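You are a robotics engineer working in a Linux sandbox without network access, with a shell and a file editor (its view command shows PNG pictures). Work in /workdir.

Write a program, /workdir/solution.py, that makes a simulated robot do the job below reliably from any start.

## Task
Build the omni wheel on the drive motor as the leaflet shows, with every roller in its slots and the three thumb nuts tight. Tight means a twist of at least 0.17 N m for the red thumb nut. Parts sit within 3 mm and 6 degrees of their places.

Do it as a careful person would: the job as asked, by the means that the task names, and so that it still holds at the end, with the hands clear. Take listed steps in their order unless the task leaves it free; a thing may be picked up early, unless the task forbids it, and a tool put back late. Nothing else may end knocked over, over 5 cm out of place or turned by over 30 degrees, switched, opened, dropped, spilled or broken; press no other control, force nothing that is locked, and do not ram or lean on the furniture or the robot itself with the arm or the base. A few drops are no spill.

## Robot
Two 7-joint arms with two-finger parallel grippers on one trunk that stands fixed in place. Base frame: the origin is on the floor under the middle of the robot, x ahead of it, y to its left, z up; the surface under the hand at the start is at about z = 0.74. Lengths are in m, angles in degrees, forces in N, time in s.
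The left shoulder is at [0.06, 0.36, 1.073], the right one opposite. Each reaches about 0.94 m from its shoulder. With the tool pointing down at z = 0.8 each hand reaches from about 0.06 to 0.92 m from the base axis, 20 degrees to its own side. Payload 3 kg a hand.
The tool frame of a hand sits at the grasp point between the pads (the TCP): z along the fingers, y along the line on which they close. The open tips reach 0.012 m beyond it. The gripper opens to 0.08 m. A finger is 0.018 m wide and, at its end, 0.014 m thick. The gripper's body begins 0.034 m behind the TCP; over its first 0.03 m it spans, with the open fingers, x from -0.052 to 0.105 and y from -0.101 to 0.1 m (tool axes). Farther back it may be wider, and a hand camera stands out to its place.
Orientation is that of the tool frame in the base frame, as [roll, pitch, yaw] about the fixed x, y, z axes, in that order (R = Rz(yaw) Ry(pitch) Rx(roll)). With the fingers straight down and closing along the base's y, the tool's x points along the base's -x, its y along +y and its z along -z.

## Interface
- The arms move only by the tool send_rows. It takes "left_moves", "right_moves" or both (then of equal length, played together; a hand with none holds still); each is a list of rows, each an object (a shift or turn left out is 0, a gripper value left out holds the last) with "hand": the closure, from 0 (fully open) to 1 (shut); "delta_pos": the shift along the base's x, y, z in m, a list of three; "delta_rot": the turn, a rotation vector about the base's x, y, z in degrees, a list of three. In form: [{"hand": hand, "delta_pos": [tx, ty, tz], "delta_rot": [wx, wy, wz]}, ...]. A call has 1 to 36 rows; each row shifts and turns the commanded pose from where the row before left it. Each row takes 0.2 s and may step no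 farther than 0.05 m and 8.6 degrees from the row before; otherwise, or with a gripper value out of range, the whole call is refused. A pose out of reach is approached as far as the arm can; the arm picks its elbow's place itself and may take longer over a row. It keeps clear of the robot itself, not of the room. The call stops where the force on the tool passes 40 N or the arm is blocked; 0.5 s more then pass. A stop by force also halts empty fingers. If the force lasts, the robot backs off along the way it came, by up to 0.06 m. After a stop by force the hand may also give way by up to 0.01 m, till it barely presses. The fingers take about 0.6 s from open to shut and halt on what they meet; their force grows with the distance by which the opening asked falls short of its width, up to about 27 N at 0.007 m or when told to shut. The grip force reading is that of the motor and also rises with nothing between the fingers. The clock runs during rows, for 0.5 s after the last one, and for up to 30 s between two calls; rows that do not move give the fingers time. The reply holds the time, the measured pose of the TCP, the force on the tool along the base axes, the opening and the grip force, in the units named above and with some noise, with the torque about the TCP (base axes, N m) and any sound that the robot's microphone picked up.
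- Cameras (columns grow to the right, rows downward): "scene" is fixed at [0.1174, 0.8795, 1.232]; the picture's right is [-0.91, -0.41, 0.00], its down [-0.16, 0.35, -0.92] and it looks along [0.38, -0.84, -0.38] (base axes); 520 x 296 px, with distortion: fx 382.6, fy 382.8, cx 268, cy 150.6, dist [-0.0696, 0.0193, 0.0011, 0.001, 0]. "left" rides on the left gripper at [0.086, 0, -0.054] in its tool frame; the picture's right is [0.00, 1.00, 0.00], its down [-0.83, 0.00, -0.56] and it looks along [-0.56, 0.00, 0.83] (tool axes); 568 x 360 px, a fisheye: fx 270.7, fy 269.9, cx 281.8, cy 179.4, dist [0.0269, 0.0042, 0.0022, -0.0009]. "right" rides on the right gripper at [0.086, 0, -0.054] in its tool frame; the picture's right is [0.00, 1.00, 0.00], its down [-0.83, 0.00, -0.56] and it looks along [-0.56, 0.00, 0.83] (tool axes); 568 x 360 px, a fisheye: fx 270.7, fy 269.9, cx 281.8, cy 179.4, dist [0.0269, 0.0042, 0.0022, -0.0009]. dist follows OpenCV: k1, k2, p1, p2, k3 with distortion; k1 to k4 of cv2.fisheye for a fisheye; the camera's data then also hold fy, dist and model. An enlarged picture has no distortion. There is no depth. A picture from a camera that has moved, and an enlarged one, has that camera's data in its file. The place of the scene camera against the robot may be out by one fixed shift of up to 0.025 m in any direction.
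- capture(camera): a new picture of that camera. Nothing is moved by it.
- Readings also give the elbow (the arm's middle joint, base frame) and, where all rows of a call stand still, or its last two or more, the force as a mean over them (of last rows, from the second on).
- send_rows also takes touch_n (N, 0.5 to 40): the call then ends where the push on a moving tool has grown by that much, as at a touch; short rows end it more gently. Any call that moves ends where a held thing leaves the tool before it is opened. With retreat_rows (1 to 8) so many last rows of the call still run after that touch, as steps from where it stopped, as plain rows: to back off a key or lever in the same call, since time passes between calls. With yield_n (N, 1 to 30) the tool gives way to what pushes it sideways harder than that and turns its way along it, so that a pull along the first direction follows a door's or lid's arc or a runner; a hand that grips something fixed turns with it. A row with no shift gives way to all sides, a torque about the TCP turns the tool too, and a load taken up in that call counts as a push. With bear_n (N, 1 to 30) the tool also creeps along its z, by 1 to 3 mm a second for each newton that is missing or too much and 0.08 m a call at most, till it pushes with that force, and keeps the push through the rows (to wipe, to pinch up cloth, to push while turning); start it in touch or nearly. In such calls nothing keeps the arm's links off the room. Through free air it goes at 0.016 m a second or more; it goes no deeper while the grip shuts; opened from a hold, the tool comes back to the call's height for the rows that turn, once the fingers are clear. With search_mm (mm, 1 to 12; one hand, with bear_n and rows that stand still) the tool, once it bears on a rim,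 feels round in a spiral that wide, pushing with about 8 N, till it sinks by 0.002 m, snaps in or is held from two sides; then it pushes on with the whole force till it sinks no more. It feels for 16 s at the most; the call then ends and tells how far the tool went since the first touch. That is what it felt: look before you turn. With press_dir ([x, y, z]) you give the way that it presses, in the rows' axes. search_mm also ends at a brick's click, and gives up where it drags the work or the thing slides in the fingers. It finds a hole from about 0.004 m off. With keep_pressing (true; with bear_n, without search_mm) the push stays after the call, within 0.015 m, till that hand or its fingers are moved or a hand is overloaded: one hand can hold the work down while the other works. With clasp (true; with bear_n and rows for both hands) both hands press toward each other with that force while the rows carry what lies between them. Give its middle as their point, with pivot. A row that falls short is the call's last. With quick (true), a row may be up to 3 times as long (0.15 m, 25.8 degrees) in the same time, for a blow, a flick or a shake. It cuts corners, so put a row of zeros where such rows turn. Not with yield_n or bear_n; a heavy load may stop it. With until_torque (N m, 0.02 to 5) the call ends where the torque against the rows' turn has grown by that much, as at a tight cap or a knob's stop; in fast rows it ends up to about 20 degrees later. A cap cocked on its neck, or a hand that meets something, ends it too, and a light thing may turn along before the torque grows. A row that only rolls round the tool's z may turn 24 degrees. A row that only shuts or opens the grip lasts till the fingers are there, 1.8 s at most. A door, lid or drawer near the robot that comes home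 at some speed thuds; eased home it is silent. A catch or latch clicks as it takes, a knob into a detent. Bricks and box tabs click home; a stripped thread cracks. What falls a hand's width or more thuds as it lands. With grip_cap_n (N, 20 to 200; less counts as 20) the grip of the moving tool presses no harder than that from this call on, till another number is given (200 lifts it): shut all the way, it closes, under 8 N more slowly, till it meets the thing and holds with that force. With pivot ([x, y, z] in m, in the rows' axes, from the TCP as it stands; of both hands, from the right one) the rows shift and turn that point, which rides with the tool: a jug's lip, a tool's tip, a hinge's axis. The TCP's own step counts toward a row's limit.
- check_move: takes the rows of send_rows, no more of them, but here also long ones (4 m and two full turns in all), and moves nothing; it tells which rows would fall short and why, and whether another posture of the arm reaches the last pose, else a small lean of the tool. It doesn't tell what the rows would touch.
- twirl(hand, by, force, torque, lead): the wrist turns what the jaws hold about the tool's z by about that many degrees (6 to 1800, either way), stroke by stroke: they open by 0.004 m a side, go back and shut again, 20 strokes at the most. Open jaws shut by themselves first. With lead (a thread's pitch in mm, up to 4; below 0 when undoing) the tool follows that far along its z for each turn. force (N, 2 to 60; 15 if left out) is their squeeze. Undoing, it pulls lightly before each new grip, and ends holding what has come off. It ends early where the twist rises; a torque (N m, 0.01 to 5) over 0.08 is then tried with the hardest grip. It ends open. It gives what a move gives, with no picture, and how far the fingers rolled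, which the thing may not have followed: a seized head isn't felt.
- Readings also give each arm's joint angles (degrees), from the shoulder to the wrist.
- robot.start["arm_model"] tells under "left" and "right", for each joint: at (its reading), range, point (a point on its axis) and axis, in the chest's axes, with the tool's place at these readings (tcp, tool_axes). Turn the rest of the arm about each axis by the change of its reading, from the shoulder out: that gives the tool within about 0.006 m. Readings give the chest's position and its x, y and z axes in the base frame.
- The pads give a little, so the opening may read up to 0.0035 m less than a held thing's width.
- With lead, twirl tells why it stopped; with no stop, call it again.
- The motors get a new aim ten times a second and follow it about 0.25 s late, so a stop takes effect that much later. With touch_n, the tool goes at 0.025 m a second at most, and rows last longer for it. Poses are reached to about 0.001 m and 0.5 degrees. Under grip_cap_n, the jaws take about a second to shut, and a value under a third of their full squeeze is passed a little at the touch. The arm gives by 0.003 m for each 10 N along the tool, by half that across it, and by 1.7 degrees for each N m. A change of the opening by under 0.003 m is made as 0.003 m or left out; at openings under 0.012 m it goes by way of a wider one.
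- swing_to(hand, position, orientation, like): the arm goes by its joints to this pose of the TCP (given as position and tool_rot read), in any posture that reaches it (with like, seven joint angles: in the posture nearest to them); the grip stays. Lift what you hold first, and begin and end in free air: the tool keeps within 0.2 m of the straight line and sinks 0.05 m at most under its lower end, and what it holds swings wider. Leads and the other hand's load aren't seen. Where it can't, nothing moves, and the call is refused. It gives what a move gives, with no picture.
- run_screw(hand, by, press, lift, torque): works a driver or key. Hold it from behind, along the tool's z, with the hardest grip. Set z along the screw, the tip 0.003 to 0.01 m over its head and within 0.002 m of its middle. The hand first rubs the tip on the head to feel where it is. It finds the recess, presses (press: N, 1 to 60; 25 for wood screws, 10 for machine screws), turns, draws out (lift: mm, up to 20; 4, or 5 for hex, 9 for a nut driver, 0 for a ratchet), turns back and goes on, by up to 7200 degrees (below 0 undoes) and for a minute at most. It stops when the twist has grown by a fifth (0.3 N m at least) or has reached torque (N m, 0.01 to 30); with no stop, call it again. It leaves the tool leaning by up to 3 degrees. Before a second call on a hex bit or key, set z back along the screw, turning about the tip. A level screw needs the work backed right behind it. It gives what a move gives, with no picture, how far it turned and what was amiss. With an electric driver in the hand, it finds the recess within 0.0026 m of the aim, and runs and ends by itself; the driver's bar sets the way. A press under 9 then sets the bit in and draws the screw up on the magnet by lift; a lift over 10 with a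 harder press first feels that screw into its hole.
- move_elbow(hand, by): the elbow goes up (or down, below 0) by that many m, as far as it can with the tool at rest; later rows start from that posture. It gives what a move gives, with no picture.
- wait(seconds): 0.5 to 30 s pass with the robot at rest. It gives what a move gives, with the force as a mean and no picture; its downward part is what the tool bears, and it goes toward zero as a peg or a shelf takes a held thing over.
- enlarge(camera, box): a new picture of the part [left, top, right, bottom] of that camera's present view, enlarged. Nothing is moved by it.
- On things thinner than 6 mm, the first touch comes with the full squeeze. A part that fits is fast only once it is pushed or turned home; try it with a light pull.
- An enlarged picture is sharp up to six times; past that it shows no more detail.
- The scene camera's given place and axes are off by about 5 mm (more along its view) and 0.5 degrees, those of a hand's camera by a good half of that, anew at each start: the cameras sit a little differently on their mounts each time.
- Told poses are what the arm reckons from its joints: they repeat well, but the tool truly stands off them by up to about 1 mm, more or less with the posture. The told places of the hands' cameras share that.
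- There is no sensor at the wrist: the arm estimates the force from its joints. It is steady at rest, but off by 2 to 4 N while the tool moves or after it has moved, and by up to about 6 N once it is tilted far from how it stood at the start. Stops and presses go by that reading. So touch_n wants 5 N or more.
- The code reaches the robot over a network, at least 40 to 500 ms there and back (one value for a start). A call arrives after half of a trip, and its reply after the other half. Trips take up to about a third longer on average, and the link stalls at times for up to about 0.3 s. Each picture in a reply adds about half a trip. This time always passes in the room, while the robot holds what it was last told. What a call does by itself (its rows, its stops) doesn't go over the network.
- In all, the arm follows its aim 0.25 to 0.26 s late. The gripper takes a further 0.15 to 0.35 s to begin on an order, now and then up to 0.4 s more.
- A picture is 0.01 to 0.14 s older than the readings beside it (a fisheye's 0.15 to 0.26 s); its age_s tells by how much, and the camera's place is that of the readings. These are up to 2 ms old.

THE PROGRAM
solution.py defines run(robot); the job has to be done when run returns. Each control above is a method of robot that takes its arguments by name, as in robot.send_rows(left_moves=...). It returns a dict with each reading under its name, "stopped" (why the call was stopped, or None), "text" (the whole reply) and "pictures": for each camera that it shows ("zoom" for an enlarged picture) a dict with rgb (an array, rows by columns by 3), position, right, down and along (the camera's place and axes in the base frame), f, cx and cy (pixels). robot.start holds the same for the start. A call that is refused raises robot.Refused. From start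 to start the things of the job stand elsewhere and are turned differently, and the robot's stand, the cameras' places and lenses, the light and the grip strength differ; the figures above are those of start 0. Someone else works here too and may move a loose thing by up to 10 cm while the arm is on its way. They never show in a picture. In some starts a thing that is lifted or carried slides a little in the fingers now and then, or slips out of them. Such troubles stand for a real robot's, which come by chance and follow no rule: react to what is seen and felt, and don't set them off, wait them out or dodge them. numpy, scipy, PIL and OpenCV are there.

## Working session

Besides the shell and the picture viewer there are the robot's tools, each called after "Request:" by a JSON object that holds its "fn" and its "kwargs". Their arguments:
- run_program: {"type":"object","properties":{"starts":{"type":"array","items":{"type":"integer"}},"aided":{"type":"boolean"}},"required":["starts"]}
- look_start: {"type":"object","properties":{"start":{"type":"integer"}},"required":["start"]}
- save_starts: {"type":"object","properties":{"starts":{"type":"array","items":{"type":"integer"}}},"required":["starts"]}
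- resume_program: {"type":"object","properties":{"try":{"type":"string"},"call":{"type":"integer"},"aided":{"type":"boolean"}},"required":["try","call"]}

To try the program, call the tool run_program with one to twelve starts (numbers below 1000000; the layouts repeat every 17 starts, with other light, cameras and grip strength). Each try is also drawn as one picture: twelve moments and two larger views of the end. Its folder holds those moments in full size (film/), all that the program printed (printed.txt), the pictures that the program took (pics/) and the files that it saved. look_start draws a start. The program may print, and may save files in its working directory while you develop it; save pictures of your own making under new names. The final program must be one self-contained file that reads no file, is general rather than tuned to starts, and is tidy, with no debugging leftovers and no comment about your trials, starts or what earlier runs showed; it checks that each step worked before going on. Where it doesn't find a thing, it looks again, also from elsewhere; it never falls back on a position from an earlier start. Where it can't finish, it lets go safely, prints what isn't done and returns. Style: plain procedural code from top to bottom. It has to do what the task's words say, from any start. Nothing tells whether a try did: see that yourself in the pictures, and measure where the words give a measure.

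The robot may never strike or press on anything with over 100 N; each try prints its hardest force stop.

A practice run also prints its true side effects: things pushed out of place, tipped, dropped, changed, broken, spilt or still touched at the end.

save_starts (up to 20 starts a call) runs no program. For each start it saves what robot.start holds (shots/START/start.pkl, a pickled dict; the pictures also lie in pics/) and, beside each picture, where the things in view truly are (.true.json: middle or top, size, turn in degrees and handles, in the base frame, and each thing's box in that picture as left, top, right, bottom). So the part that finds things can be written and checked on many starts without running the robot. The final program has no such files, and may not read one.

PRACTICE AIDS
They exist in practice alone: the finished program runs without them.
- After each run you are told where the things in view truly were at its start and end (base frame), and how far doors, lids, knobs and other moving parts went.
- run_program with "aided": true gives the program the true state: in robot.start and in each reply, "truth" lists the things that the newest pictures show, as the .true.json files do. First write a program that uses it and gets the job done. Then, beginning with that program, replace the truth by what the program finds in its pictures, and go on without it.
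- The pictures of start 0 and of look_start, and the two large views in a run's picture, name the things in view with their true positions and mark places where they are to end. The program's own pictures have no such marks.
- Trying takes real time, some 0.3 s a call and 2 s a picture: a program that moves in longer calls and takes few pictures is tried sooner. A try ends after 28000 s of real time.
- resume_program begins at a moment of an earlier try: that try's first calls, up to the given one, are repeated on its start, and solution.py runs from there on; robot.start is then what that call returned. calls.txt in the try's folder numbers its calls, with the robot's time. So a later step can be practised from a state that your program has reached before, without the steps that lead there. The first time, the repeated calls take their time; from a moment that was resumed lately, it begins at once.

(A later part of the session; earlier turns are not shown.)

```bash
cd /workdir && cat src/00_head.py src/10_parts.py src/20_vision.py
```

```text
"""Builds the omni wheel on the drive motor in the order of the leaflet.

Bush, grey plate, six rollers, orange plate, six rollers, white plate, clamp ring, three thumb nuts.
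Parts are found by fitting their outlines to the hand cameras' pictures. Lengths are in m, angles
in degrees unless said otherwise. A pose is a pair (position, rotation matrix) in the base frame.
"""
import cv2
import numpy as np
from scipy.optimize import least_squares
from scipy.spatial.transform import Rotation

HANDS = ("left", "right")
UP = np.array([0.0, 0.0, 1.0])
DOWN = np.diag([-1.0, 1.0, -1.0])
state = {}


class Trouble(Exception):
    """A step did not work and may be tried again."""


# ---------------------------------------------------------------- geometry

def turn(vector):
    """Rotation matrix of a rotation vector in radians."""
    return cv2.Rodrigues(np.asarray(vector, float))[0]


def rot_x(angle):
    return turn([np.radians(angle), 0, 0])


def rot_y(angle):
    return turn([0, np.radians(angle), 0])


def rot_z(angle):
    return turn([0, 0, np.radians(angle)])


def heading(vector):
    return np.degrees(np.arctan2(vector[1], vector[0]))


def direction(angle):
    return np.array([np.cos(np.radians(angle)), np.sin(np.radians(angle)), 0.0])


def wrap(angle, period=360.0):
    return (angle + period / 2) % period - period / 2


def lean_of(axis):
    """Angle between an axis and the vertical."""
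    return np.degrees(np.arccos(min(1.0, abs(axis[2]))))


def apart(a, b):
    """Horizontal distance."""
    return np.hypot(a[0] - b[0], a[1] - b[1])


def placed(pose, points):
    return np.asarray(points) @ pose[1].T + pose[0]


def compose(outer, inner):
    return placed(outer, inner[0]), outer[1] @ inner[1]


def inverse(pose):
    return -pose[1].T @ pose[0], pose[1].T


def raised(pose, height):
    return pose[0] + height * UP, pose[1]


def circle(radius, z, count, centre=(0.0, 0.0)):
    angles = np.arange(count) * 2 * np.pi / count
    return np.c_[centre[0] + radius * np.cos(angles), centre[1] + radius * np.sin(angles), np.full(count, z)]


def box(xs, ys, zs, step=1.0):
    """Points that fill a box."""
    axes = [np.linspace(a, b, 1 + max(1, int(np.ceil((b - a) / step)))) for a, b in (xs, ys, zs)]
    return np.stack(np.meshgrid(*axes), -1).reshape(-1, 3)


# ---------------------------------------------------------------- the parts

TABLE = 0.74
BOLT_CIRCLE = 0.029
HUB_RADIUS = 0.044
STAR_RADIUS = 0.0745
GAP_HALF = 0.01975
ROLLER_CIRCLE = 0.0625
ROLLER_RADIUS = 0.0125
ROLLER_HALF = 0.018
AXLE_RADIUS = 0.003
AXLE_HALF = 0.027
POCKET_SINK = 0.0035
BASE_HALF = 0.0641
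BASE_TOP = 0.0089
BODY_RADIUS = 0.0399
FLANGE_TOP = 0.0658
SHAFT_TOP = 0.108
STUD_TOP = 0.131
NUT_RADIUS = 0.012
NUT_HEIGHT = 0.015
BUSH_RADIUS = 0.0123
BUSH_HEIGHT = 0.044
LEAFLET_HALF = 0.21
STUDS = [BOLT_CIRCLE * direction(120 * k) for k in range(3)]


def stacked(pieces):
    return tuple(np.vstack(part) for part in zip(*pieces))


def rim(radius, z, count, centre=(0.0, 0.0), outward=1.0):
    """Outline of a level circle: points, normals and tangents."""
    normals = circle(1.0, 0.0, count)
    return circle(radius, z, count, centre), outward * normals, np.cross(UP, normals)


def line(start, end, z, count):
    """Outline of a level straight edge that has the solid on its left."""
    start, end = np.r_[start, z], np.r_[end, z]
    tangent = (end - start) / np.linalg.norm(end - start)
    points = start + (np.arange(count)[:, None] + 0.5) / count * (end - start)
    return points, np.tile(np.cross(tangent, UP), (count, 1)), np.tile(tangent, (count, 1))


def turned(piece, angle):
    return tuple(part @ rot_z(angle).T for part in piece)


def chosen(piece, keep):
    return tuple(part[keep] for part in piece)


def facing_away(piece, eye):
    """The top edges whose side walls the eye does not see."""
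    return chosen(piece, np.sum(piece[1] * (eye - piece[0]), 1) < 0)


def not_behind(piece, eye, radius, top, centre=(0.0, 0.0)):
    """The points that an upright cylinder does not hide from the eye."""
    start, ray = piece[0][:, :2] - centre[:2], eye - piece[0]
    share = np.clip(-np.sum(start * ray[:, :2], 1) / (np.sum(ray[:, :2] ** 2, 1) + 1e-12),
                    0, np.maximum(0, (top - piece[0][:, 2]) / ray[:, 2]))
    return chosen(piece, np.linalg.norm(start + share[:, None] * ray[:, :2], axis=1) > radius)


def lathe(profile, eye, step, centre=(0.0, 0.0)):
    """Silhouette of a convex body turned about z; the profile lists (radius, z) from below."""
    profile = np.array(profile, float)
    offset = np.r_[centre[:2], 0.0]
    eye = eye - offset
    far, bearing = max(1e-6, np.hypot(eye[0], eye[1])), np.arctan2(eye[1], eye[0])
    edges = np.diff(profile, axis=0)
    lengths = np.linalg.norm(edges, axis=1)
    faces = np.c_[edges[:, 1], -edges[:, 0]] / lengths[:, None]
    pieces = [(np.zeros((0, 3)),) * 3]
    for (r, z), edge, length, (out, up) in zip(profile, edges, lengths, faces):
        cosine = (r - up * (eye[2] - z) / out) / far if out > 1e-6 else 2.0
        if abs(cosine) < 0.98:
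            count = max(1, round(length / step))
            stations = np.array([r, z]) + (np.arange(count)[:, None] + 0.5) / count * edge
            for angle in (bearing + np.arccos(cosine), bearing - np.arccos(cosine)):
                radial = np.array([np.cos(angle), np.sin(angle), 0.0])
                pieces.append((stations[:, :1] * radial + stations[:, 1:] * UP + offset,
                               np.tile(out * radial + up * UP, (count, 1)),
                               np.tile(edge[0] * radial + edge[1] * UP, (count, 1)) / length))
    for (r, z), below, above in zip(profile[1:-1], faces[:-1], faces[1:]):
        points, radial, tangents = rim(r, z, max(12, round(2 * np.pi * r / step)))
        front = [np.sum((out * radial + up * UP) * (eye - points), 1) > 0 for out, up in (below, above)]
        normals = (below[0] + above[0]) * radial + (below[1] + above[1]) * UP
        pieces.append(chosen((points + offset, normals, tangents), front[0] != front[1]))
    return stacked(pieces)


def drum(radius, bottom, top, centre=(0.0, 0.0)):
    """Points on the top and the two rims of an upright cylinder."""
    rings = [(r, top) for r in np.arange(radius, 0, -0.008)] + [(radius, bottom)]
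    return np.vstack([circle(r, z, max(8, round(r * 1200)), centre) for r, z in rings])


def bolt_holes(radius):
    return stacked([rim(radius, 0.0, 14, BOLT_CIRCLE * direction(60 * k), -1.0) for k in range(6)])


def star_plate(colour, thickness, gaps_at):
    """A star plate. Its frame lies in the top face with x through a bolt hole; gaps_at is the angle of a gap."""
    holes = stacked([bolt_holes(0.0037), rim(0.013, 0.0, 30, outward=-1.0)])
    sector = stacked([chosen(rim(HUB_RADIUS, 0.0, 90), np.abs(wrap(np.arange(90) * 4.0)) < 22),
                      line((0.044, GAP_HALF), (0.057, GAP_HALF), 0.0, 6),
                      line((0.057, -GAP_HALF), (0.044, -GAP_HALF), 0.0, 6),
                      turned(line((STAR_RADIUS, -0.011), (STAR_RADIUS, 0.011), 0.0, 9), 30)])
    outer = stacked([turned(sector, gaps_at + 60 * k) for k in range(6)])
    return {"name": colour + " star plate", "colour": colour, "height": thickness, "gaps_at": gaps_at,
            "edges": stacked([holes, outer]), "outline": lambda eye: stacked([holes, facing_away(outer, eye)]),
            "cloud": drum(STAR_RADIUS + 0.001, -thickness, 0.0)}


def motor_outline(eye):
    """The motor's frame lies on the table, with x through a stud."""
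    foot = rim(BODY_RADIUS, BASE_TOP, 60)
    pieces = [not_behind(stacked([facing_away(BASE_EDGES, eye), BASE_SCREWS]), eye, BODY_RADIUS + 0.004, FLANGE_TOP),
              chosen(foot, np.sum(foot[1] * (eye - foot[0]), 1) > 0.02), rim(0.03815, FLANGE_TOP, 60),
              lathe([(0.008, FLANGE_TOP + 0.002), (0.008, SHAFT_TOP - 0.002)], eye, 0.003), rim(0.00655, SHAFT_TOP, 24)]
    for stud in STUDS:
        pieces += [lathe([(0.0029, FLANGE_TOP + 0.002), (0.003, STUD_TOP - 0.002)], eye, 0.003, stud),
                   rim(0.002, STUD_TOP, 12, stud)]
    return stacked(pieces)


BASE_EDGES = stacked([turned(line((BASE_HALF, -0.06), (BASE_HALF, 0.06), BASE_TOP, 30), 90 * k) for k in range(4)])
BASE_SCREWS = stacked([turned(rim(0.00335, BASE_TOP + 0.001, 12, (0.04485, 0.04485)), 90 * k) for k in range(4)])
MOTOR = {"name": "drive motor", "outline": motor_outline}
GREY = star_plate("grey", 0.012, 0)
ORANGE = star_plate("orange", 0.028, 30)
WHITE = star_plate("white", 0.008, 30)
RING_HOLES = stacked([bolt_holes(0.0038), rim(0.0185, 0.0, 40, outward=-1.0)])
RING_RIM = rim(0.038, 0.0, 80)
RING = {"name": "clamp ring", "colour": "metal", "height": 0.007, "cloud": drum(0.038, -0.007, 0.0),
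        "edges": stacked([RING_HOLES, RING_RIM]), "outline": lambda eye: stacked([RING_HOLES, facing_away(RING_RIM, eye)])}
BARREL = [(np.sqrt((ROLLER_CIRCLE + ROLLER_RADIUS) ** 2 - z * z) - ROLLER_CIRCLE, z)
          for z in np.linspace(-ROLLER_HALF, ROLLER_HALF, 7)]
BARREL_CLOUD = np.vstack([circle(r, z, 16) for r, z in BARREL])
ROLLER = {"name": "blue roller", "colour": "blue", "tint": (-0.7, 0.0, 0.7), "height": ROLLER_RADIUS, "sway": 5, "bore": 0.0,
          "rests": [rot_z(angle) @ rot_y(90) for angle in range(0, 180, 10)], "body": BARREL_CLOUD,
          "outline": lambda eye: lathe([(0, -ROLLER_HALF)] + BARREL + [(0, ROLLER_HALF)], eye, 0.001),
          "cloud": np.vstack([BARREL_CLOUD, drum(AXLE_RADIUS, -AXLE_HALF, AXLE_HALF)])}
NUT_HEAD = [(0, -0.01), (NUT_RADIUS - 0.0003, -0.01), (NUT_RADIUS - 0.0003, -0.001), (0.0108, 0.0), (0, 0.0)]
NUT = {"name": "red thumb nut", "colour": "red", "height": NUT_HEIGHT, "sway": 2, "bore": 0.003, "rests": [np.eye(3)],
       "outline": lambda eye: stacked([lathe(NUT_HEAD, eye, 0.001), rim(0.0032, 0.0, 20, outward=-1.0)]),
       "body": drum(NUT_RADIUS, -0.01, 0.0), "cloud": drum(NUT_RADIUS, -NUT_HEIGHT, 0.0)}
BUSH_WALL = [(0, -BUSH_HEIGHT), (BUSH_RADIUS, -BUSH_HEIGHT), (BUSH_RADIUS, 0.0), (0, 0.0)]
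BUSH_CLOUD = drum(BUSH_RADIUS, -BUSH_HEIGHT, 0.0)
BUSH = {"name": "brass bush", "colour": "brass", "height": BUSH_HEIGHT, "sway": 2, "bore": 0.009, "rests": [np.eye(3)],
        "outline": lambda eye: stacked([lathe(BUSH_WALL, eye, 0.0015), rim(0.0087, 0.0, 36, outward=-1.0)]),
        "body": BUSH_CLOUD, "cloud": BUSH_CLOUD}
LEAFLET_CLOUD = box((0.0, 0.3), (-LEAFLET_HALF - 0.005, LEAFLET_HALF + 0.005), (0.0, 0.0), 0.012) @ rot_y(-60).T


# ---------------------------------------------------------------- fitting outlines to pictures

def project(view, points):
    local = (np.asarray(points) - view["pose"][0]) @ view["pose"][1]
    return view["centre"] + view["f"] * local[..., :2] / np.maximum(local[..., 2:], 1e-3)


def on_plane(view, pixels, z):
    """Where the rays through these pixels meet a level plane."""
    flat = (np.asarray(pixels, float) - view["centre"]) / view["f"]
    rays = np.concatenate([flat, np.ones_like(flat[..., :1])], -1) @ view["pose"][1].T
    return view["pose"][0] + rays * (z - view["pose"][0][2]) / np.minimum(rays[..., 2:], -0.05)


def sample(image, pixels):
    pixels = np.asarray(pixels, np.float32)
    grid = pixels if pixels.ndim == 3 else pixels[None]
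    values = cv2.remap(image, grid[..., 0], grid[..., 1], cv2.INTER_LINEAR, borderMode=cv2.BORDER_CONSTANT)
    return values if pixels.ndim == 3 else values[0]


def silhouette(view, cloud):
    return cv2.convexHull(np.round(np.clip(project(view, cloud), -4000, 4000)).astype(np.int32))


def unhidden(view, clouds):
    """Mask of the pixels that neither the hand nor one of these convex clouds covers."""
    mask = np.zeros(view["image"].shape[:2], np.uint8)
    mask[3:-3, 3:-3] = 1
    for cloud in list(clouds) + view["hand"]:
        if ((cloud - view["pose"][0]) @ view["pose"][1][:, 2]).min() > 0.005:
            cv2.fillConvexPoly(mask, silhouette(view, cloud), 0)
    return cv2.erode(mask, np.ones((5, 5), np.uint8))


def find_edges(view, points, normals, tangents, reach, tint):
    """For each outline point the nearest strong edge across it: pixel, unit normal and whether one was found.

    With a tint (weights of red, green and blue) only edges count at which that tint fades outward.
    """
    pixels = project(view, points)
    along = project(view, points + 1e-4 * tangents) - pixels
    along /= np.linalg.norm(along, axis=1, keepdims=True) + 1e-12
    across = np.c_[along[:, 1], -along[:, 0]]
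    across *= np.where(np.sum(across * (project(view, points + 1e-4 * normals) - pixels), 1) < 0, -1, 1)[:, None]
    steps = np.arange(-reach - 1, reach + 1.01, 0.5)
    lines = pixels[:, None] + steps[None, :, None] * across[:, None]
    profile = sum(sample(view["image"], lines + k * along[:, None]) for k in (-1.5, 0, 1.5)) / 3
    slope = profile[:, 3:] - profile[:, :-3]
    steps = (steps[3:] + steps[:-3]) / 2
    strength = np.linalg.norm(slope, axis=2) if tint is None else np.maximum(-slope @ np.array(tint), 0)
    middle = strength[:, 1:-1]
    peaks = (middle >= strength[:, :-2]) & (middle > strength[:, 2:]) & (middle > 3.0)
    score = np.where(peaks, np.sqrt(middle) * np.exp(-0.5 * (steps[1:-1] / reach) ** 2), 0)
    best, rows = score.argmax(1) + 1, np.arange(len(points))
    a, b, c = strength[rows, best - 1], strength[rows, best], strength[rows, best + 1]
    offset = steps[best] + np.clip(0.25 * (a - c) / np.minimum(a - 2 * b + c, -1e-6), -0.25, 0.25)
    return pixels + offset[:, None] * across, across, score.max(1) > 0


def visible_outline(view, shape, pose, mask):
    points, normals, tangents = shape["outline"](placed(inverse(pose), view["pose"][0]))
    if len(points):
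        seen = sample(mask, project(view, placed(pose, points))) > 0
        points, normals, tangents = points[seen], normals[seen], tangents[seen]
    return points, normals, tangents


def match_outline(view, shape, pose, mask, reach):
    """Outline points of the shape with the edges found for them, and how many were looked for."""
    points, normals, tangents = visible_outline(view, shape, pose, mask)
    if len(points) < 12:
        raise Trouble("too little of the %s is in view" % shape["name"])
    pixels, across, found = find_edges(view, placed(pose, points), normals @ pose[1].T, tangents @ pose[1].T,
                                       np.ceil(reach), shape.get("tint"))
    return points[found], pixels[found], across[found], len(points)


def misfit(view, pose, match):
    points, pixels, across, _ = match
    return np.sum((project(view, placed(pose, points)) - pixels) * across, 1)


def pixels_per_metre(view, point):
    return view["f"] / max(0.02, (point - view["pose"][0]) @ view["pose"][1][:, 2])


def softened(errors):
    """Residuals whose squares grow slowly for outliers."""
    return np.sign(errors) * np.sqrt(np.log1p(errors ** 2))


def spans(view, point, reach):
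    """Shrinking distances in pixels within which to look for edges."""
    density = pixels_per_metre(view, point)
    last = max(2.0, 0.0004 * density)
    return np.r_[np.geomspace(max(last, reach * density), last, 5), last]


def agreement(view, pose, match, span):
    return np.sum(np.abs(misfit(view, pose, match)) < 0.45 * span) / match[3]


def fit(views, shape, guess, spread, reach=0.003, hiding=()):
    """Pose of a shape from its edges, and the share of its outline that agrees with the last picture.

    spread: how far the guess may be off, as (sideways, in height, in lean, in heading).
    """
    sideways, height, lean, head = spread
    scale = np.array([sideways, sideways, height, np.radians(lean), np.radians(lean), np.radians(head)])
    masks = [unhidden(view, hiding) for view in views]

    def moved(x):
        return guess[0] + x[:3] * scale[:3], turn(x[3:] * scale[3:]) @ guess[1]

    def cost(x):
        pose = moved(x)
        return np.concatenate([softened(4 * misfit(view, pose, match) / span)
                               for view, match, span in zip(views, matches, widths)] + [x])

    x = np.zeros(6)
    for widths in zip(*[spans(view, guess[0], reach) for view in views]):
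        matches = [match_outline(view, shape, moved(x), mask, span) for view, mask, span in zip(views, masks, widths)]
        x = least_squares(cost, x, method="lm", max_nfev=60).x
    return moved(x), agreement(views[-1], moved(x), matches[-1], widths[-1])
```

```bash
cd /workdir && cat src/25_finding.py src/30_arms.py src/35_cameras.py
```

```text
# ---------------------------------------------------------------- finding things in a picture

def ramp(values, low, high):
    return np.clip((values - low) / (high - low), 0, 1).astype(np.float32)


def colour_map(image, colour):
    """How well each pixel has the named colour, from 0 to 1."""
    red, green, blue = np.moveaxis(image + 4, -1, 0)
    neutral = ramp(np.abs(red - blue) / (red + blue), 0.19, 0.11) * ramp(np.abs(red - green) / (red + green), 0.11, 0.06)
    light = np.percentile(red[red > 4], 75) if np.any(red > 4) else 255
    return {"blue": lambda: ramp((blue - red) / (blue + red), 0.2, 0.34) * ramp(blue, 22, 36),
            "red": lambda: ramp(green / red, 0.44, 0.34) * ramp(red, 28, 40),
            "brass": lambda: ramp(blue / green, 0.58, 0.46) * ramp(green / red, 0.52, 0.6),
            "orange": lambda: ramp(green / red, 0.7, 0.62) * ramp(blue / red, 0.45, 0.36),
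            "grey": lambda: neutral * ramp(green / light, 0.8, 0.66),
            "white": lambda: neutral * ramp(green / light, 0.66, 0.8),
            "metal": lambda: neutral * ramp(green / light, 0.3, 0.45)}[colour]()


def plan_of(view, centre, half, grain, hiding):
    """The picture laid flat on the level plane through a centre, the mask of what is seen there, and the places."""
    steps = np.arange(-round(half / grain), round(half / grain) + 1) * grain
    places = centre + np.stack(np.meshgrid(steps, steps, [0.0]), -1)[:, :, 0]
    pixels = project(view, places)
    blur = 0.4 * grain * pixels_per_metre(view, centre)
    image = cv2.GaussianBlur(view["image"], (0, 0), blur) if blur > 0.8 else view["image"]
    return sample(image, pixels), sample(unhidden(view, hiding), pixels), places


def cast(view, points, centre):
    """Where points appear in a plan, relative to its centre."""
    return (on_plane(view, project(view, points), centre[2]) - centre)[:, :2]


def correlate(field, kernel):
    return cv2.filter2D(field.astype(np.float32), -1, kernel.astype(np.float32), borderType=cv2.BORDER_CONSTANT)


def match_edges(view, outlines, centre, half, grain, hiding, colour=None):
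    """The best match among outlines, given about the centre: its score, its number and where the centre goes."""
    image, seen, places = plan_of(view, centre, half, grain, hiding)
    dx, dy = (cv2.Sobel(image, cv2.CV_32F, a, 1 - a) / 8 for a in (1, 0))
    field = np.sum((dx + 1j * dy) ** 2, 2) / (np.sum(dx ** 2 + dy ** 2, 2) + 60) * seen
    gate = 1.0
    if colour:
        size = round(0.06 / grain) | 1
        gate = ramp(cv2.blur(colour_map(image, colour) * seen, (size, size)), 0.2, 0.4)
    best = (0.0, 0, centre)
    for number, (points, _, tangents) in enumerate(outlines):
        flat = cast(view, centre + points, centre)
        along = (cast(view, centre + points + 1e-4 * tangents, centre) - flat) @ [1, 1j]
        reach = int(np.abs(flat).max() / grain) + 2
        kernel = np.zeros((2 * reach + 1,) * 2, complex)
        cells = np.round(flat / grain).astype(int) + reach
        np.add.at(kernel, (cells[:, 1], cells[:, 0]), -(along / np.abs(along)) ** 2 / len(points))
        scores = (correlate(field.real, kernel.real) + correlate(field.imag, kernel.imag)) * gate
        peak = np.unravel_index(scores.argmax(), scores.shape)
        if scores[peak] > best[0]:
            best = (scores[peak], number, places[peak])
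    return best


def footprint(view, z):
    """Middle and half width of what a picture shows of a level plane."""
    size = view["image"].shape[0]
    corners = on_plane(view, [[0, 0], [0, size], [size, 0], [size, size]], z)
    corners[:, :2] = np.clip(corners[:, :2], view["pose"][0][:2] - 0.42, view["pose"][0][:2] + 0.42)
    return (corners.min(0) + corners.max(0)) / 2, np.ptp(corners, axis=0).max() / 2


def find_flat(view, shape, hiding):
    """A plate or the ring on the table, as a list of at most one pose."""
    centre, half = footprint(view, TABLE + shape["height"])
    angles = np.arange(0, 60, 3)
    score, number, place = match_edges(view, [turned(shape["edges"], angle) for angle in angles],
                                       centre, half, 0.0014, hiding, shape["colour"])
    if score < 0.52:
        return []
    pose, quality = fit([view], shape, (place, rot_z(angles[number])), (0.003, 0.003, 1, 3), 0.002, hiding)
    return [pose] if quality > 0.6 else []


def find_small(view, shape, hiding, floor=TABLE):
    """Poses of all rollers, nuts or bushes in a picture, by their colour and then their edges."""
    grain, reach = 0.001, 48
    centre, half = footprint(view, floor + shape["height"])
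    image, seen, places = plan_of(view, centre, half, grain, hiding)
    tinted = colour_map(image, shape["colour"]) * seen
    count, labels, stats, _ = cv2.connectedComponentsWithStats((tinted > 0.5).astype(np.uint8))
    found = []
    for left, top, width, height, area in stats[1:]:
        if area < 60 or max(width, height) > 150:
            continue
        window = np.s_[max(0, top - 12):top + height + 12, max(0, left - 12):left + width + 12]
        middle = places[top + height // 2, left + width // 2]
        bodies = np.zeros((len(shape["rests"]), 2 * reach + 1, 2 * reach + 1), np.uint8)
        for body, frame in zip(bodies, shape["rests"]):
            flat = cast(view, placed((middle, frame), shape["body"]), middle)
            cv2.fillConvexPoly(body, cv2.convexHull(np.round(flat / grain + reach).astype(np.int32)), 1)
        bands = [cv2.dilate(body, np.ones((7, 7), np.uint8)) - body for body in bodies]
        cv2.circle(bodies[0], (reach, reach), round(shape["bore"] / grain), 0, -1)
        rest = tinted[window].copy()
        for _ in range(4):
            scores = np.array([correlate(rest, body / body.sum() - 0.6 * band / band.sum())
                               for body, band in zip(bodies, bands)])
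            number, row, column = np.unravel_index(scores.argmax(), scores.shape)
            if scores[number, row, column] < 0.33:
                break
            guess = (places[window][row, column], shape["rests"][number])
            taken = cv2.warpAffine(bodies[number], np.float32([[1, 0, column - reach], [0, 1, row - reach]]), rest.shape[::-1])
            rest[taken > 0] = 0
            pose, quality = fit([view], shape, guess, (0.003, 0.002, shape["sway"], 8), 0.003, hiding)
            if quality > 0.74 and all(apart(pose[0], other[0]) > 0.015 for other in found):
                found.append(pose)
    return found


def find_leaflet(view):
    """Pose of the leaflet's foot: the middle of its lower edge, with x pointing behind it."""
    grain = 0.003
    centre, half = footprint(view, TABLE)
    image, seen, places = plan_of(view, centre, half + 0.06, grain, ())
    paper = (colour_map(image, "metal") - 0.5) * seen
    steps = np.arange(-90, 91) * grain
    grid = np.stack(np.meshgrid(steps, steps, [0.0]), -1)[:, :, 0]
    best = (0.0, None)
    for angle in np.arange(-24, 25, 1.5):
        behind, across, _ = np.moveaxis(np.abs(grid @ rot_z(angle) - [-1, 0, 0]) - [1, 0, 0], -1, 0)
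        inside = (behind > 0) & (behind < 0.04) & (across < LEAFLET_HALF)
        outside = (behind > -0.015) & (behind < 0.025) & (across < LEAFLET_HALF + 0.04) & ~inside
        scores = correlate(paper, inside / inside.sum() - outside / outside.sum())
        peak = np.unravel_index(scores.argmax(), scores.shape)
        if scores[peak] > best[0]:
            best = (scores[peak], (places[peak], rot_z(angle)))
    return best[1] if best[0] > 0.45 else None


def find_motor(view, hiding):
    """Rough pose of the motor by its square base; which way the studs stand is left open."""
    centre, half = footprint(view, TABLE + BASE_TOP)
    angles = np.arange(0, 90, 3)
    score, number, place = match_edges(view, [turned(BASE_EDGES, angle) for angle in angles],
                                       centre, half, 0.0014, hiding, "metal")
    return (place - BASE_TOP * UP, rot_z(angles[number])) if score > 0.45 else None


def match_motor(view, guess, turns):
    """The motor's pose near a guess, trying these turns of it: the score and the pose."""
    frames = [rot_z(angle) @ guess[1] for angle in turns]
    middle = FLANGE_TOP * UP
    outlines = []
    for frame in frames:
        points, normals, tangents = motor_outline(placed(inverse((guess[0], frame)), view["pose"][0]))
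        outlines.append((points @ frame.T - middle, normals @ frame.T, tangents @ frame.T))
    score, number, place = match_edges(view, outlines, guess[0] + middle, 0.11, 0.0008, ())
    return score, (place - middle, frames[number])


# ---------------------------------------------------------------- the arms

FINGERTIP = 0.012


def command(name, **arguments):
    state["reading"] = getattr(state["robot"], name)(**arguments)
    return state["reading"]


def tool(hand):
    reading = state["reading"]
    return (np.array(reading[hand + "_position"], float),
            Rotation.from_euler("xyz", reading[hand + "_tool_rot"], degrees=True).as_matrix())


def opening(hand):
    return state["reading"][hand + "_opening"]


def joint_angles(hand):
    return np.array(state["reading"][hand + "_joint angles"], float)


def other_hand(hand):
    return HANDS[hand == "left"]


def side(hand):
    return 1 if hand == "left" else -1


def shoulder(hand):
    start = state["robot"].start
    return np.array(start["chest position"]) + np.array(start["arm_model"][hand]["point"][1]) @ start["chest axes"]


def forward(hand, joints):
    """Tool positions, tool axes and Jacobians for rows of joint angles."""
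    start = state["robot"].start
    model = start["arm_model"][hand]
    frames = np.tile(np.array(start["chest axes"], float).T, (len(joints), 1, 1))
    origins = np.array(start["chest position"], float)
    axes, points = [], []
    for k in range(7):
        axis, point = np.array(model["axis"][k]) / np.linalg.norm(model["axis"][k]), np.array(model["point"][k])
        axes.append(frames @ axis)
        points.append(frames @ point + origins)
        frames = frames @ Rotation.from_rotvec(np.radians(joints[:, k:k + 1] - model["at"][k]) * axis).as_matrix()
        origins = points[-1] - frames @ point
    positions = frames @ np.array(model["tcp"]) + origins
    axes, points = np.stack(axes, 2), np.stack(points, 2)
    jacobians = np.concatenate([np.cross(axes, positions[:, :, None] - points, axis=1), axes], 1)
    return positions, frames @ np.array(model["tool_axes"]).T, jacobians


def postures(hand, poses):
    """Elbow-up joint angles for these tool poses, and how awkward each is (infinite out of reach)."""
    positions, frames = (np.array(part) for part in zip(*poses))
    limits = np.array(state["robot"].start["arm_model"][hand]["range"], float)
    limits[3, 0] = 38.0
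    joints = np.tile([0.0, 10.0, 0.0, 120.0, 0.0, 50.0, 0.0], (len(poses), 1))
    free = [0, 1, 3, 4, 5, 6]
    for step in range(32):
        at, axes, jacobians = forward(hand, joints)
        if step < 8:
            twist = np.cross(axes[:, :, 2], frames[:, :, 2])
        else:
            twist = Rotation.from_matrix(frames @ axes.transpose(0, 2, 1)).as_rotvec()
        error = np.c_[positions - at, twist]
        jacobians = jacobians[:, :, free]
        normal = jacobians.transpose(0, 2, 1) @ jacobians + 1e-4 * np.eye(6)
        change = np.degrees(np.linalg.solve(normal, jacobians.transpose(0, 2, 1) @ error[:, :, None])[:, :, 0])
        joints[:, free] += change * np.minimum(1, 25 / (np.abs(change).max(1, keepdims=True) + 1e-9))
        joints[:, :6] = np.clip(joints[:, :6], limits[:6, 0], limits[:6, 1])
    joints[:, 6] = limits[6].mean() + wrap(joints[:, 6] - limits[6].mean())
    margins = np.minimum(joints - limits[:, 0], limits[:, 1] - joints)
    awkward = np.sum(np.maximum(0, 1 - margins / 25) ** 2, 1)
    own, other = shoulder(hand)[:2], shoulder(other_hand(hand))[:2]
    reach = positions[:, :2] - own
    nearest = own + np.clip(reach @ (other - own) / np.sum(reach ** 2, 1), 0, 1)[:, None] * reach
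    possible = (np.abs(error).max(1) < 1e-3) & (margins.min(1) > 3) & (np.linalg.norm(nearest - other, axis=1) > 0.24)
    return joints, np.where(possible, awkward, np.inf)


def hand_blocks(width):
    """The hand as blocks in the tool frame: x from, x to, |y| from, |y| to, z of the end nearest to the tips."""
    half = width / 2
    return np.array([[-0.009, 0.009, half, half + 0.0145, FINGERTIP],
                     [-0.01, 0.01, half + 0.007, half + 0.02, -0.005],
                     [-0.0105, 0.0105, half + 0.014, half + 0.026, -0.013],
                     [-0.021, 0.021, -1.0, 0.102, -0.034],
                     [-0.052, -0.021, -1.0, 0.02, -0.043],
                     [0.021, 0.08, -1.0, 0.016, -0.056],
                     [0.08, 0.1, -1.0, 0.016, -0.048],
                     [0.1, 0.113, -1.0, 0.016, -0.056]])


def clearance(pose, width, cloud):
    """Least distance from the hand, and all that stands above it, to a cloud of points or to the table."""
    blocks = hand_blocks(width)
    heights = (pose[0][2] - TABLE + np.minimum(blocks[:, 0] * pose[1][2, 0], blocks[:, 1] * pose[1][2, 0])
               - blocks[:, 3] * abs(pose[1][2, 1]) + blocks[:, 4] * pose[1][2, 2])
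    local = (cloud - pose[0]) @ pose[1]
    x, y, z = local[np.abs(local[:, :2]).max(1) < 0.15].T[:, :, None]
    gaps = np.stack([np.maximum(blocks[:, 0] - x, x - blocks[:, 1]),
                     np.maximum(blocks[:, 2] - np.abs(y), np.abs(y) - blocks[:, 3]), z - blocks[:, 4]])
    distances = np.linalg.norm(np.maximum(gaps, 0), axis=0) + np.minimum(gaps.max(0), 0)
    return min(distances.min(initial=1.0), heights.min() + 0.003)


def move(hand, pose, step=0.03, **options):
    """A straight move of the tool; tells why it was stopped, if it was."""
    position, frame = tool(hand)
    shift, twist = pose[0] - position, Rotation.from_matrix(pose[1] @ frame.T).as_rotvec(degrees=True)
    count = int(np.clip(np.ceil(max(np.linalg.norm(shift) / step, np.linalg.norm(twist) / 6)), 1, 36))
    row = {"delta_pos": (shift / count).tolist(), "delta_rot": (twist / count).tolist()}
    return command("send_rows", **{hand + "_moves": [row] * count}, **options)["stopped"]


def feel(hand, pose, force=8.0):
    """A slow move that ends at a touch."""
    return move(hand, pose, 0.004, touch_n=force)


def settle(hand, pose):
    """Takes out what the joints' friction left of a move's error."""
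    for _ in range(3):
        if np.linalg.norm(pose[0] - tool(hand)[0]) > 0.0004:
            move(hand, pose)


def set_fingers(hand, width):
    command("send_rows", **{hand + "_moves": [{"hand": float(1 - width / 0.08)}]})
    return opening(hand)


def way_is_clear(hand, start, end):
    """Whether the hand and its load stay clear of everything on the way between two postures."""
    positions, frames, _ = forward(hand, start + np.linspace(0, 1, 20)[1:-1, None] * (end - start))
    cloud, load = obstacles(hand), state["load"][hand]
    for pose in zip(positions, frames):
        if clearance(pose, opening(hand), cloud) < 0.012:
            return False
        if load:
            carried = placed(compose(pose, load["held"]), load["shape"]["cloud"])
            low, high = carried.min(0) - 0.012, carried.max(0) + 0.012
            if np.any(np.all(cloud > low, 1) & np.all(cloud[:, :2] < high[:2], 1)):
                return False
    return True


def find_way(hand, start, end):
    """Postures that lead from one posture to another, over higher ones where the direct way is not clear."""
    for back in (0, 8, 16, 28):
        higher = [0, -back, 0, -back / 2, 0, back / 2, 0]
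        shares = (0.25, 0.75) if back or abs(end[0] - start[0]) > 60 else ()
        way = [start] + [start + share * (end - start) + higher for share in shares] + [end]
        if all(way_is_clear(hand, a, b) for a, b in zip(way, way[1:])):
            return way[1:]
    raise Trouble("the %s arm has no clear way" % hand)


def swing(hand, pose):
    """Takes the tool through free air to a pose."""
    joints, awkward = postures(hand, [pose])
    if not np.isfinite(awkward[0]):
        raise Trouble("the %s arm does not reach there" % hand)
    for posture in find_way(hand, joint_angles(hand), joints[0]):
        positions, frames, _ = forward(hand, posture[None])
        stopped = command("swing_to", hand=hand, position=positions[0].tolist(), like=posture.tolist(),
                          orientation=Rotation.from_matrix(frames[0]).as_euler("xyz", degrees=True).tolist())["stopped"]
        if stopped:
            raise Trouble("the %s arm was stopped on its way: %s" % (hand, stopped))


def park(hand):
    place = np.array([0.36, side(hand) * 0.68, 1.2])
    if np.linalg.norm(tool(hand)[0] - place) > 0.05:
        swing(hand, (place, rot_z(side(hand) * 45) @ DOWN))


def travel(hand, pose):
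    """Sends the other arm out of the way and this one to a pose."""
    park(other_hand(hand))
    swing(hand, pose)


# ---------------------------------------------------------------- the hand cameras

MOUNT = (np.array([0.086, 0.0, -0.0547]), rot_y(-34.26) @ rot_z(90))


def camera_on(pose, correction):
    """The camera's pose for a tool pose; the correction is the mount's shift (m) and turn (radians)."""
    return compose(pose, (MOUNT[0] + correction[:3], turn(correction[3:]) @ MOUNT[1]))


def finger_clouds(pose, width):
    pad = box((-0.0095, 0.0095), (width / 2 - 0.0005, width / 2 + 0.015), (-0.006, FINGERTIP + 0.0005))
    stem = np.vstack([box((-0.01, 0.01), (width / 2 + 0.005, width / 2 + 0.015), (-0.006, -0.004)),
                      box((-0.011, 0.011), (width / 2 + 0.013, width / 2 + 0.027), (-0.034, -0.02))])
    body = box((-0.021, 0.021), (0.0, 0.102), (-0.04, -0.033))
    return [placed(pose, part * [1, sign, 1]) for part in (pad, stem, body) for sign in (-1, 1)]


def fisheye_pixels(hand, points):
    lens = state["robot"].start["pictures"][hand]
    local = placed(inverse(camera_on(tool(hand), state["mount"][hand])), points)
    across = np.maximum(np.hypot(local[:, 0], local[:, 1]), 1e-9)
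    angle = np.arctan2(across, local[:, 2])
    angle = angle * (1 + sum(k * angle ** (2 * n + 2) for n, k in enumerate(lens["dist"])))
    return np.array([lens["cx"], lens["cy"]]) + lens["f"] * (angle / across)[:, None] * local[:, :2]


def look(hand, points):
    """An enlarged picture, taken at rest, that shows these points as far as the lens does."""
    command("wait", seconds=0.5)
    rows, columns = state["robot"].start["pictures"][hand]["rgb"].shape[:2]
    pixels = fisheye_pixels(hand, np.asarray(points))
    low, high = np.clip([pixels.min(0), pixels.max(0)], 0, [columns, rows])
    half = np.clip((high - low).max() / 2, 45, rows / 2)
    middle = np.clip((low + high) / 2, half, [columns - half, rows - half])
    picture = state["robot"].enlarge(camera=hand, box=[int(edge) for edge in np.r_[middle - half, middle + half]])
    picture = picture["pictures"]["zoom"]
    axes = Rotation.from_matrix(np.array([picture["right"], picture["down"], picture["along"]]).T).as_matrix()
    pose = (tool(hand)[0], axes @ MOUNT[1].T)
    return {"image": cv2.GaussianBlur(picture["rgb"].astype(np.float32), (0, 0), 0.8), "f": picture["f"],
            "centre": np.array([picture["cx"], picture["cy"]]), "tool": pose,
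            "pose": camera_on(pose, state["mount"][hand]), "hand": finger_clouds(pose, opening(hand))}


def viewpoint(point, distance, yaw, tilt, slant):
    """Tool pose that has the camera this far from a point, which it sees at a slant from the vertical.

    At yaw 0 the camera looks away from the robot; a tilt turns its axis from 34 degrees toward straight down.
    """
    frame = rot_z(yaw) @ rot_y(tilt) @ DOWN
    eye = point + distance * (np.cos(np.radians(slant)) * UP - np.sin(np.radians(slant)) * direction(yaw))
    return eye - frame @ MOUNT[0], frame


def solve_mount(views, motors):
    """The mount's correction and the motor's pose that explain all views, given the motor as each view has it.

    Also tells how well the worst view agrees with them.
    """
    start = (np.r_[np.mean([pose[0][:2] for pose in motors], 0), TABLE], motors[0][1])
    scale = np.r_[[0.005] * 3, [0.007] * 3, 0.02, 0.02, 0.001, 0.1]

    def unpacked(x):
        x = x * scale
        return [dict(view, pose=camera_on(view["tool"], x[:6])) for view in views], (start[0] + x[6:9], turn(x[9] * UP) @ start[1])

    def cost(x):
        corrected, motor = unpacked(x)
        return np.concatenate([0.4 * softened(4 * misfit(view, motor, match) / span)
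                               for view, match in zip(corrected, matches)] + [x])

    x = np.zeros(10)
    matches = [match_outline(view, MOTOR, pose, unhidden(view, ()), 2) for view, pose in zip(views, motors)]
    for span in (40, 8, 6, 4, 3, 2, 2):
        x = least_squares(cost, x, method="lm").x
        corrected, motor = unpacked(x)
        matches = [match_outline(view, MOTOR, motor, unhidden(view, ()), min(span, 8)) for view in corrected]
    return (x * scale)[:6], motor, min(agreement(view, motor, match, 2) for view, match in zip(corrected, matches))
```

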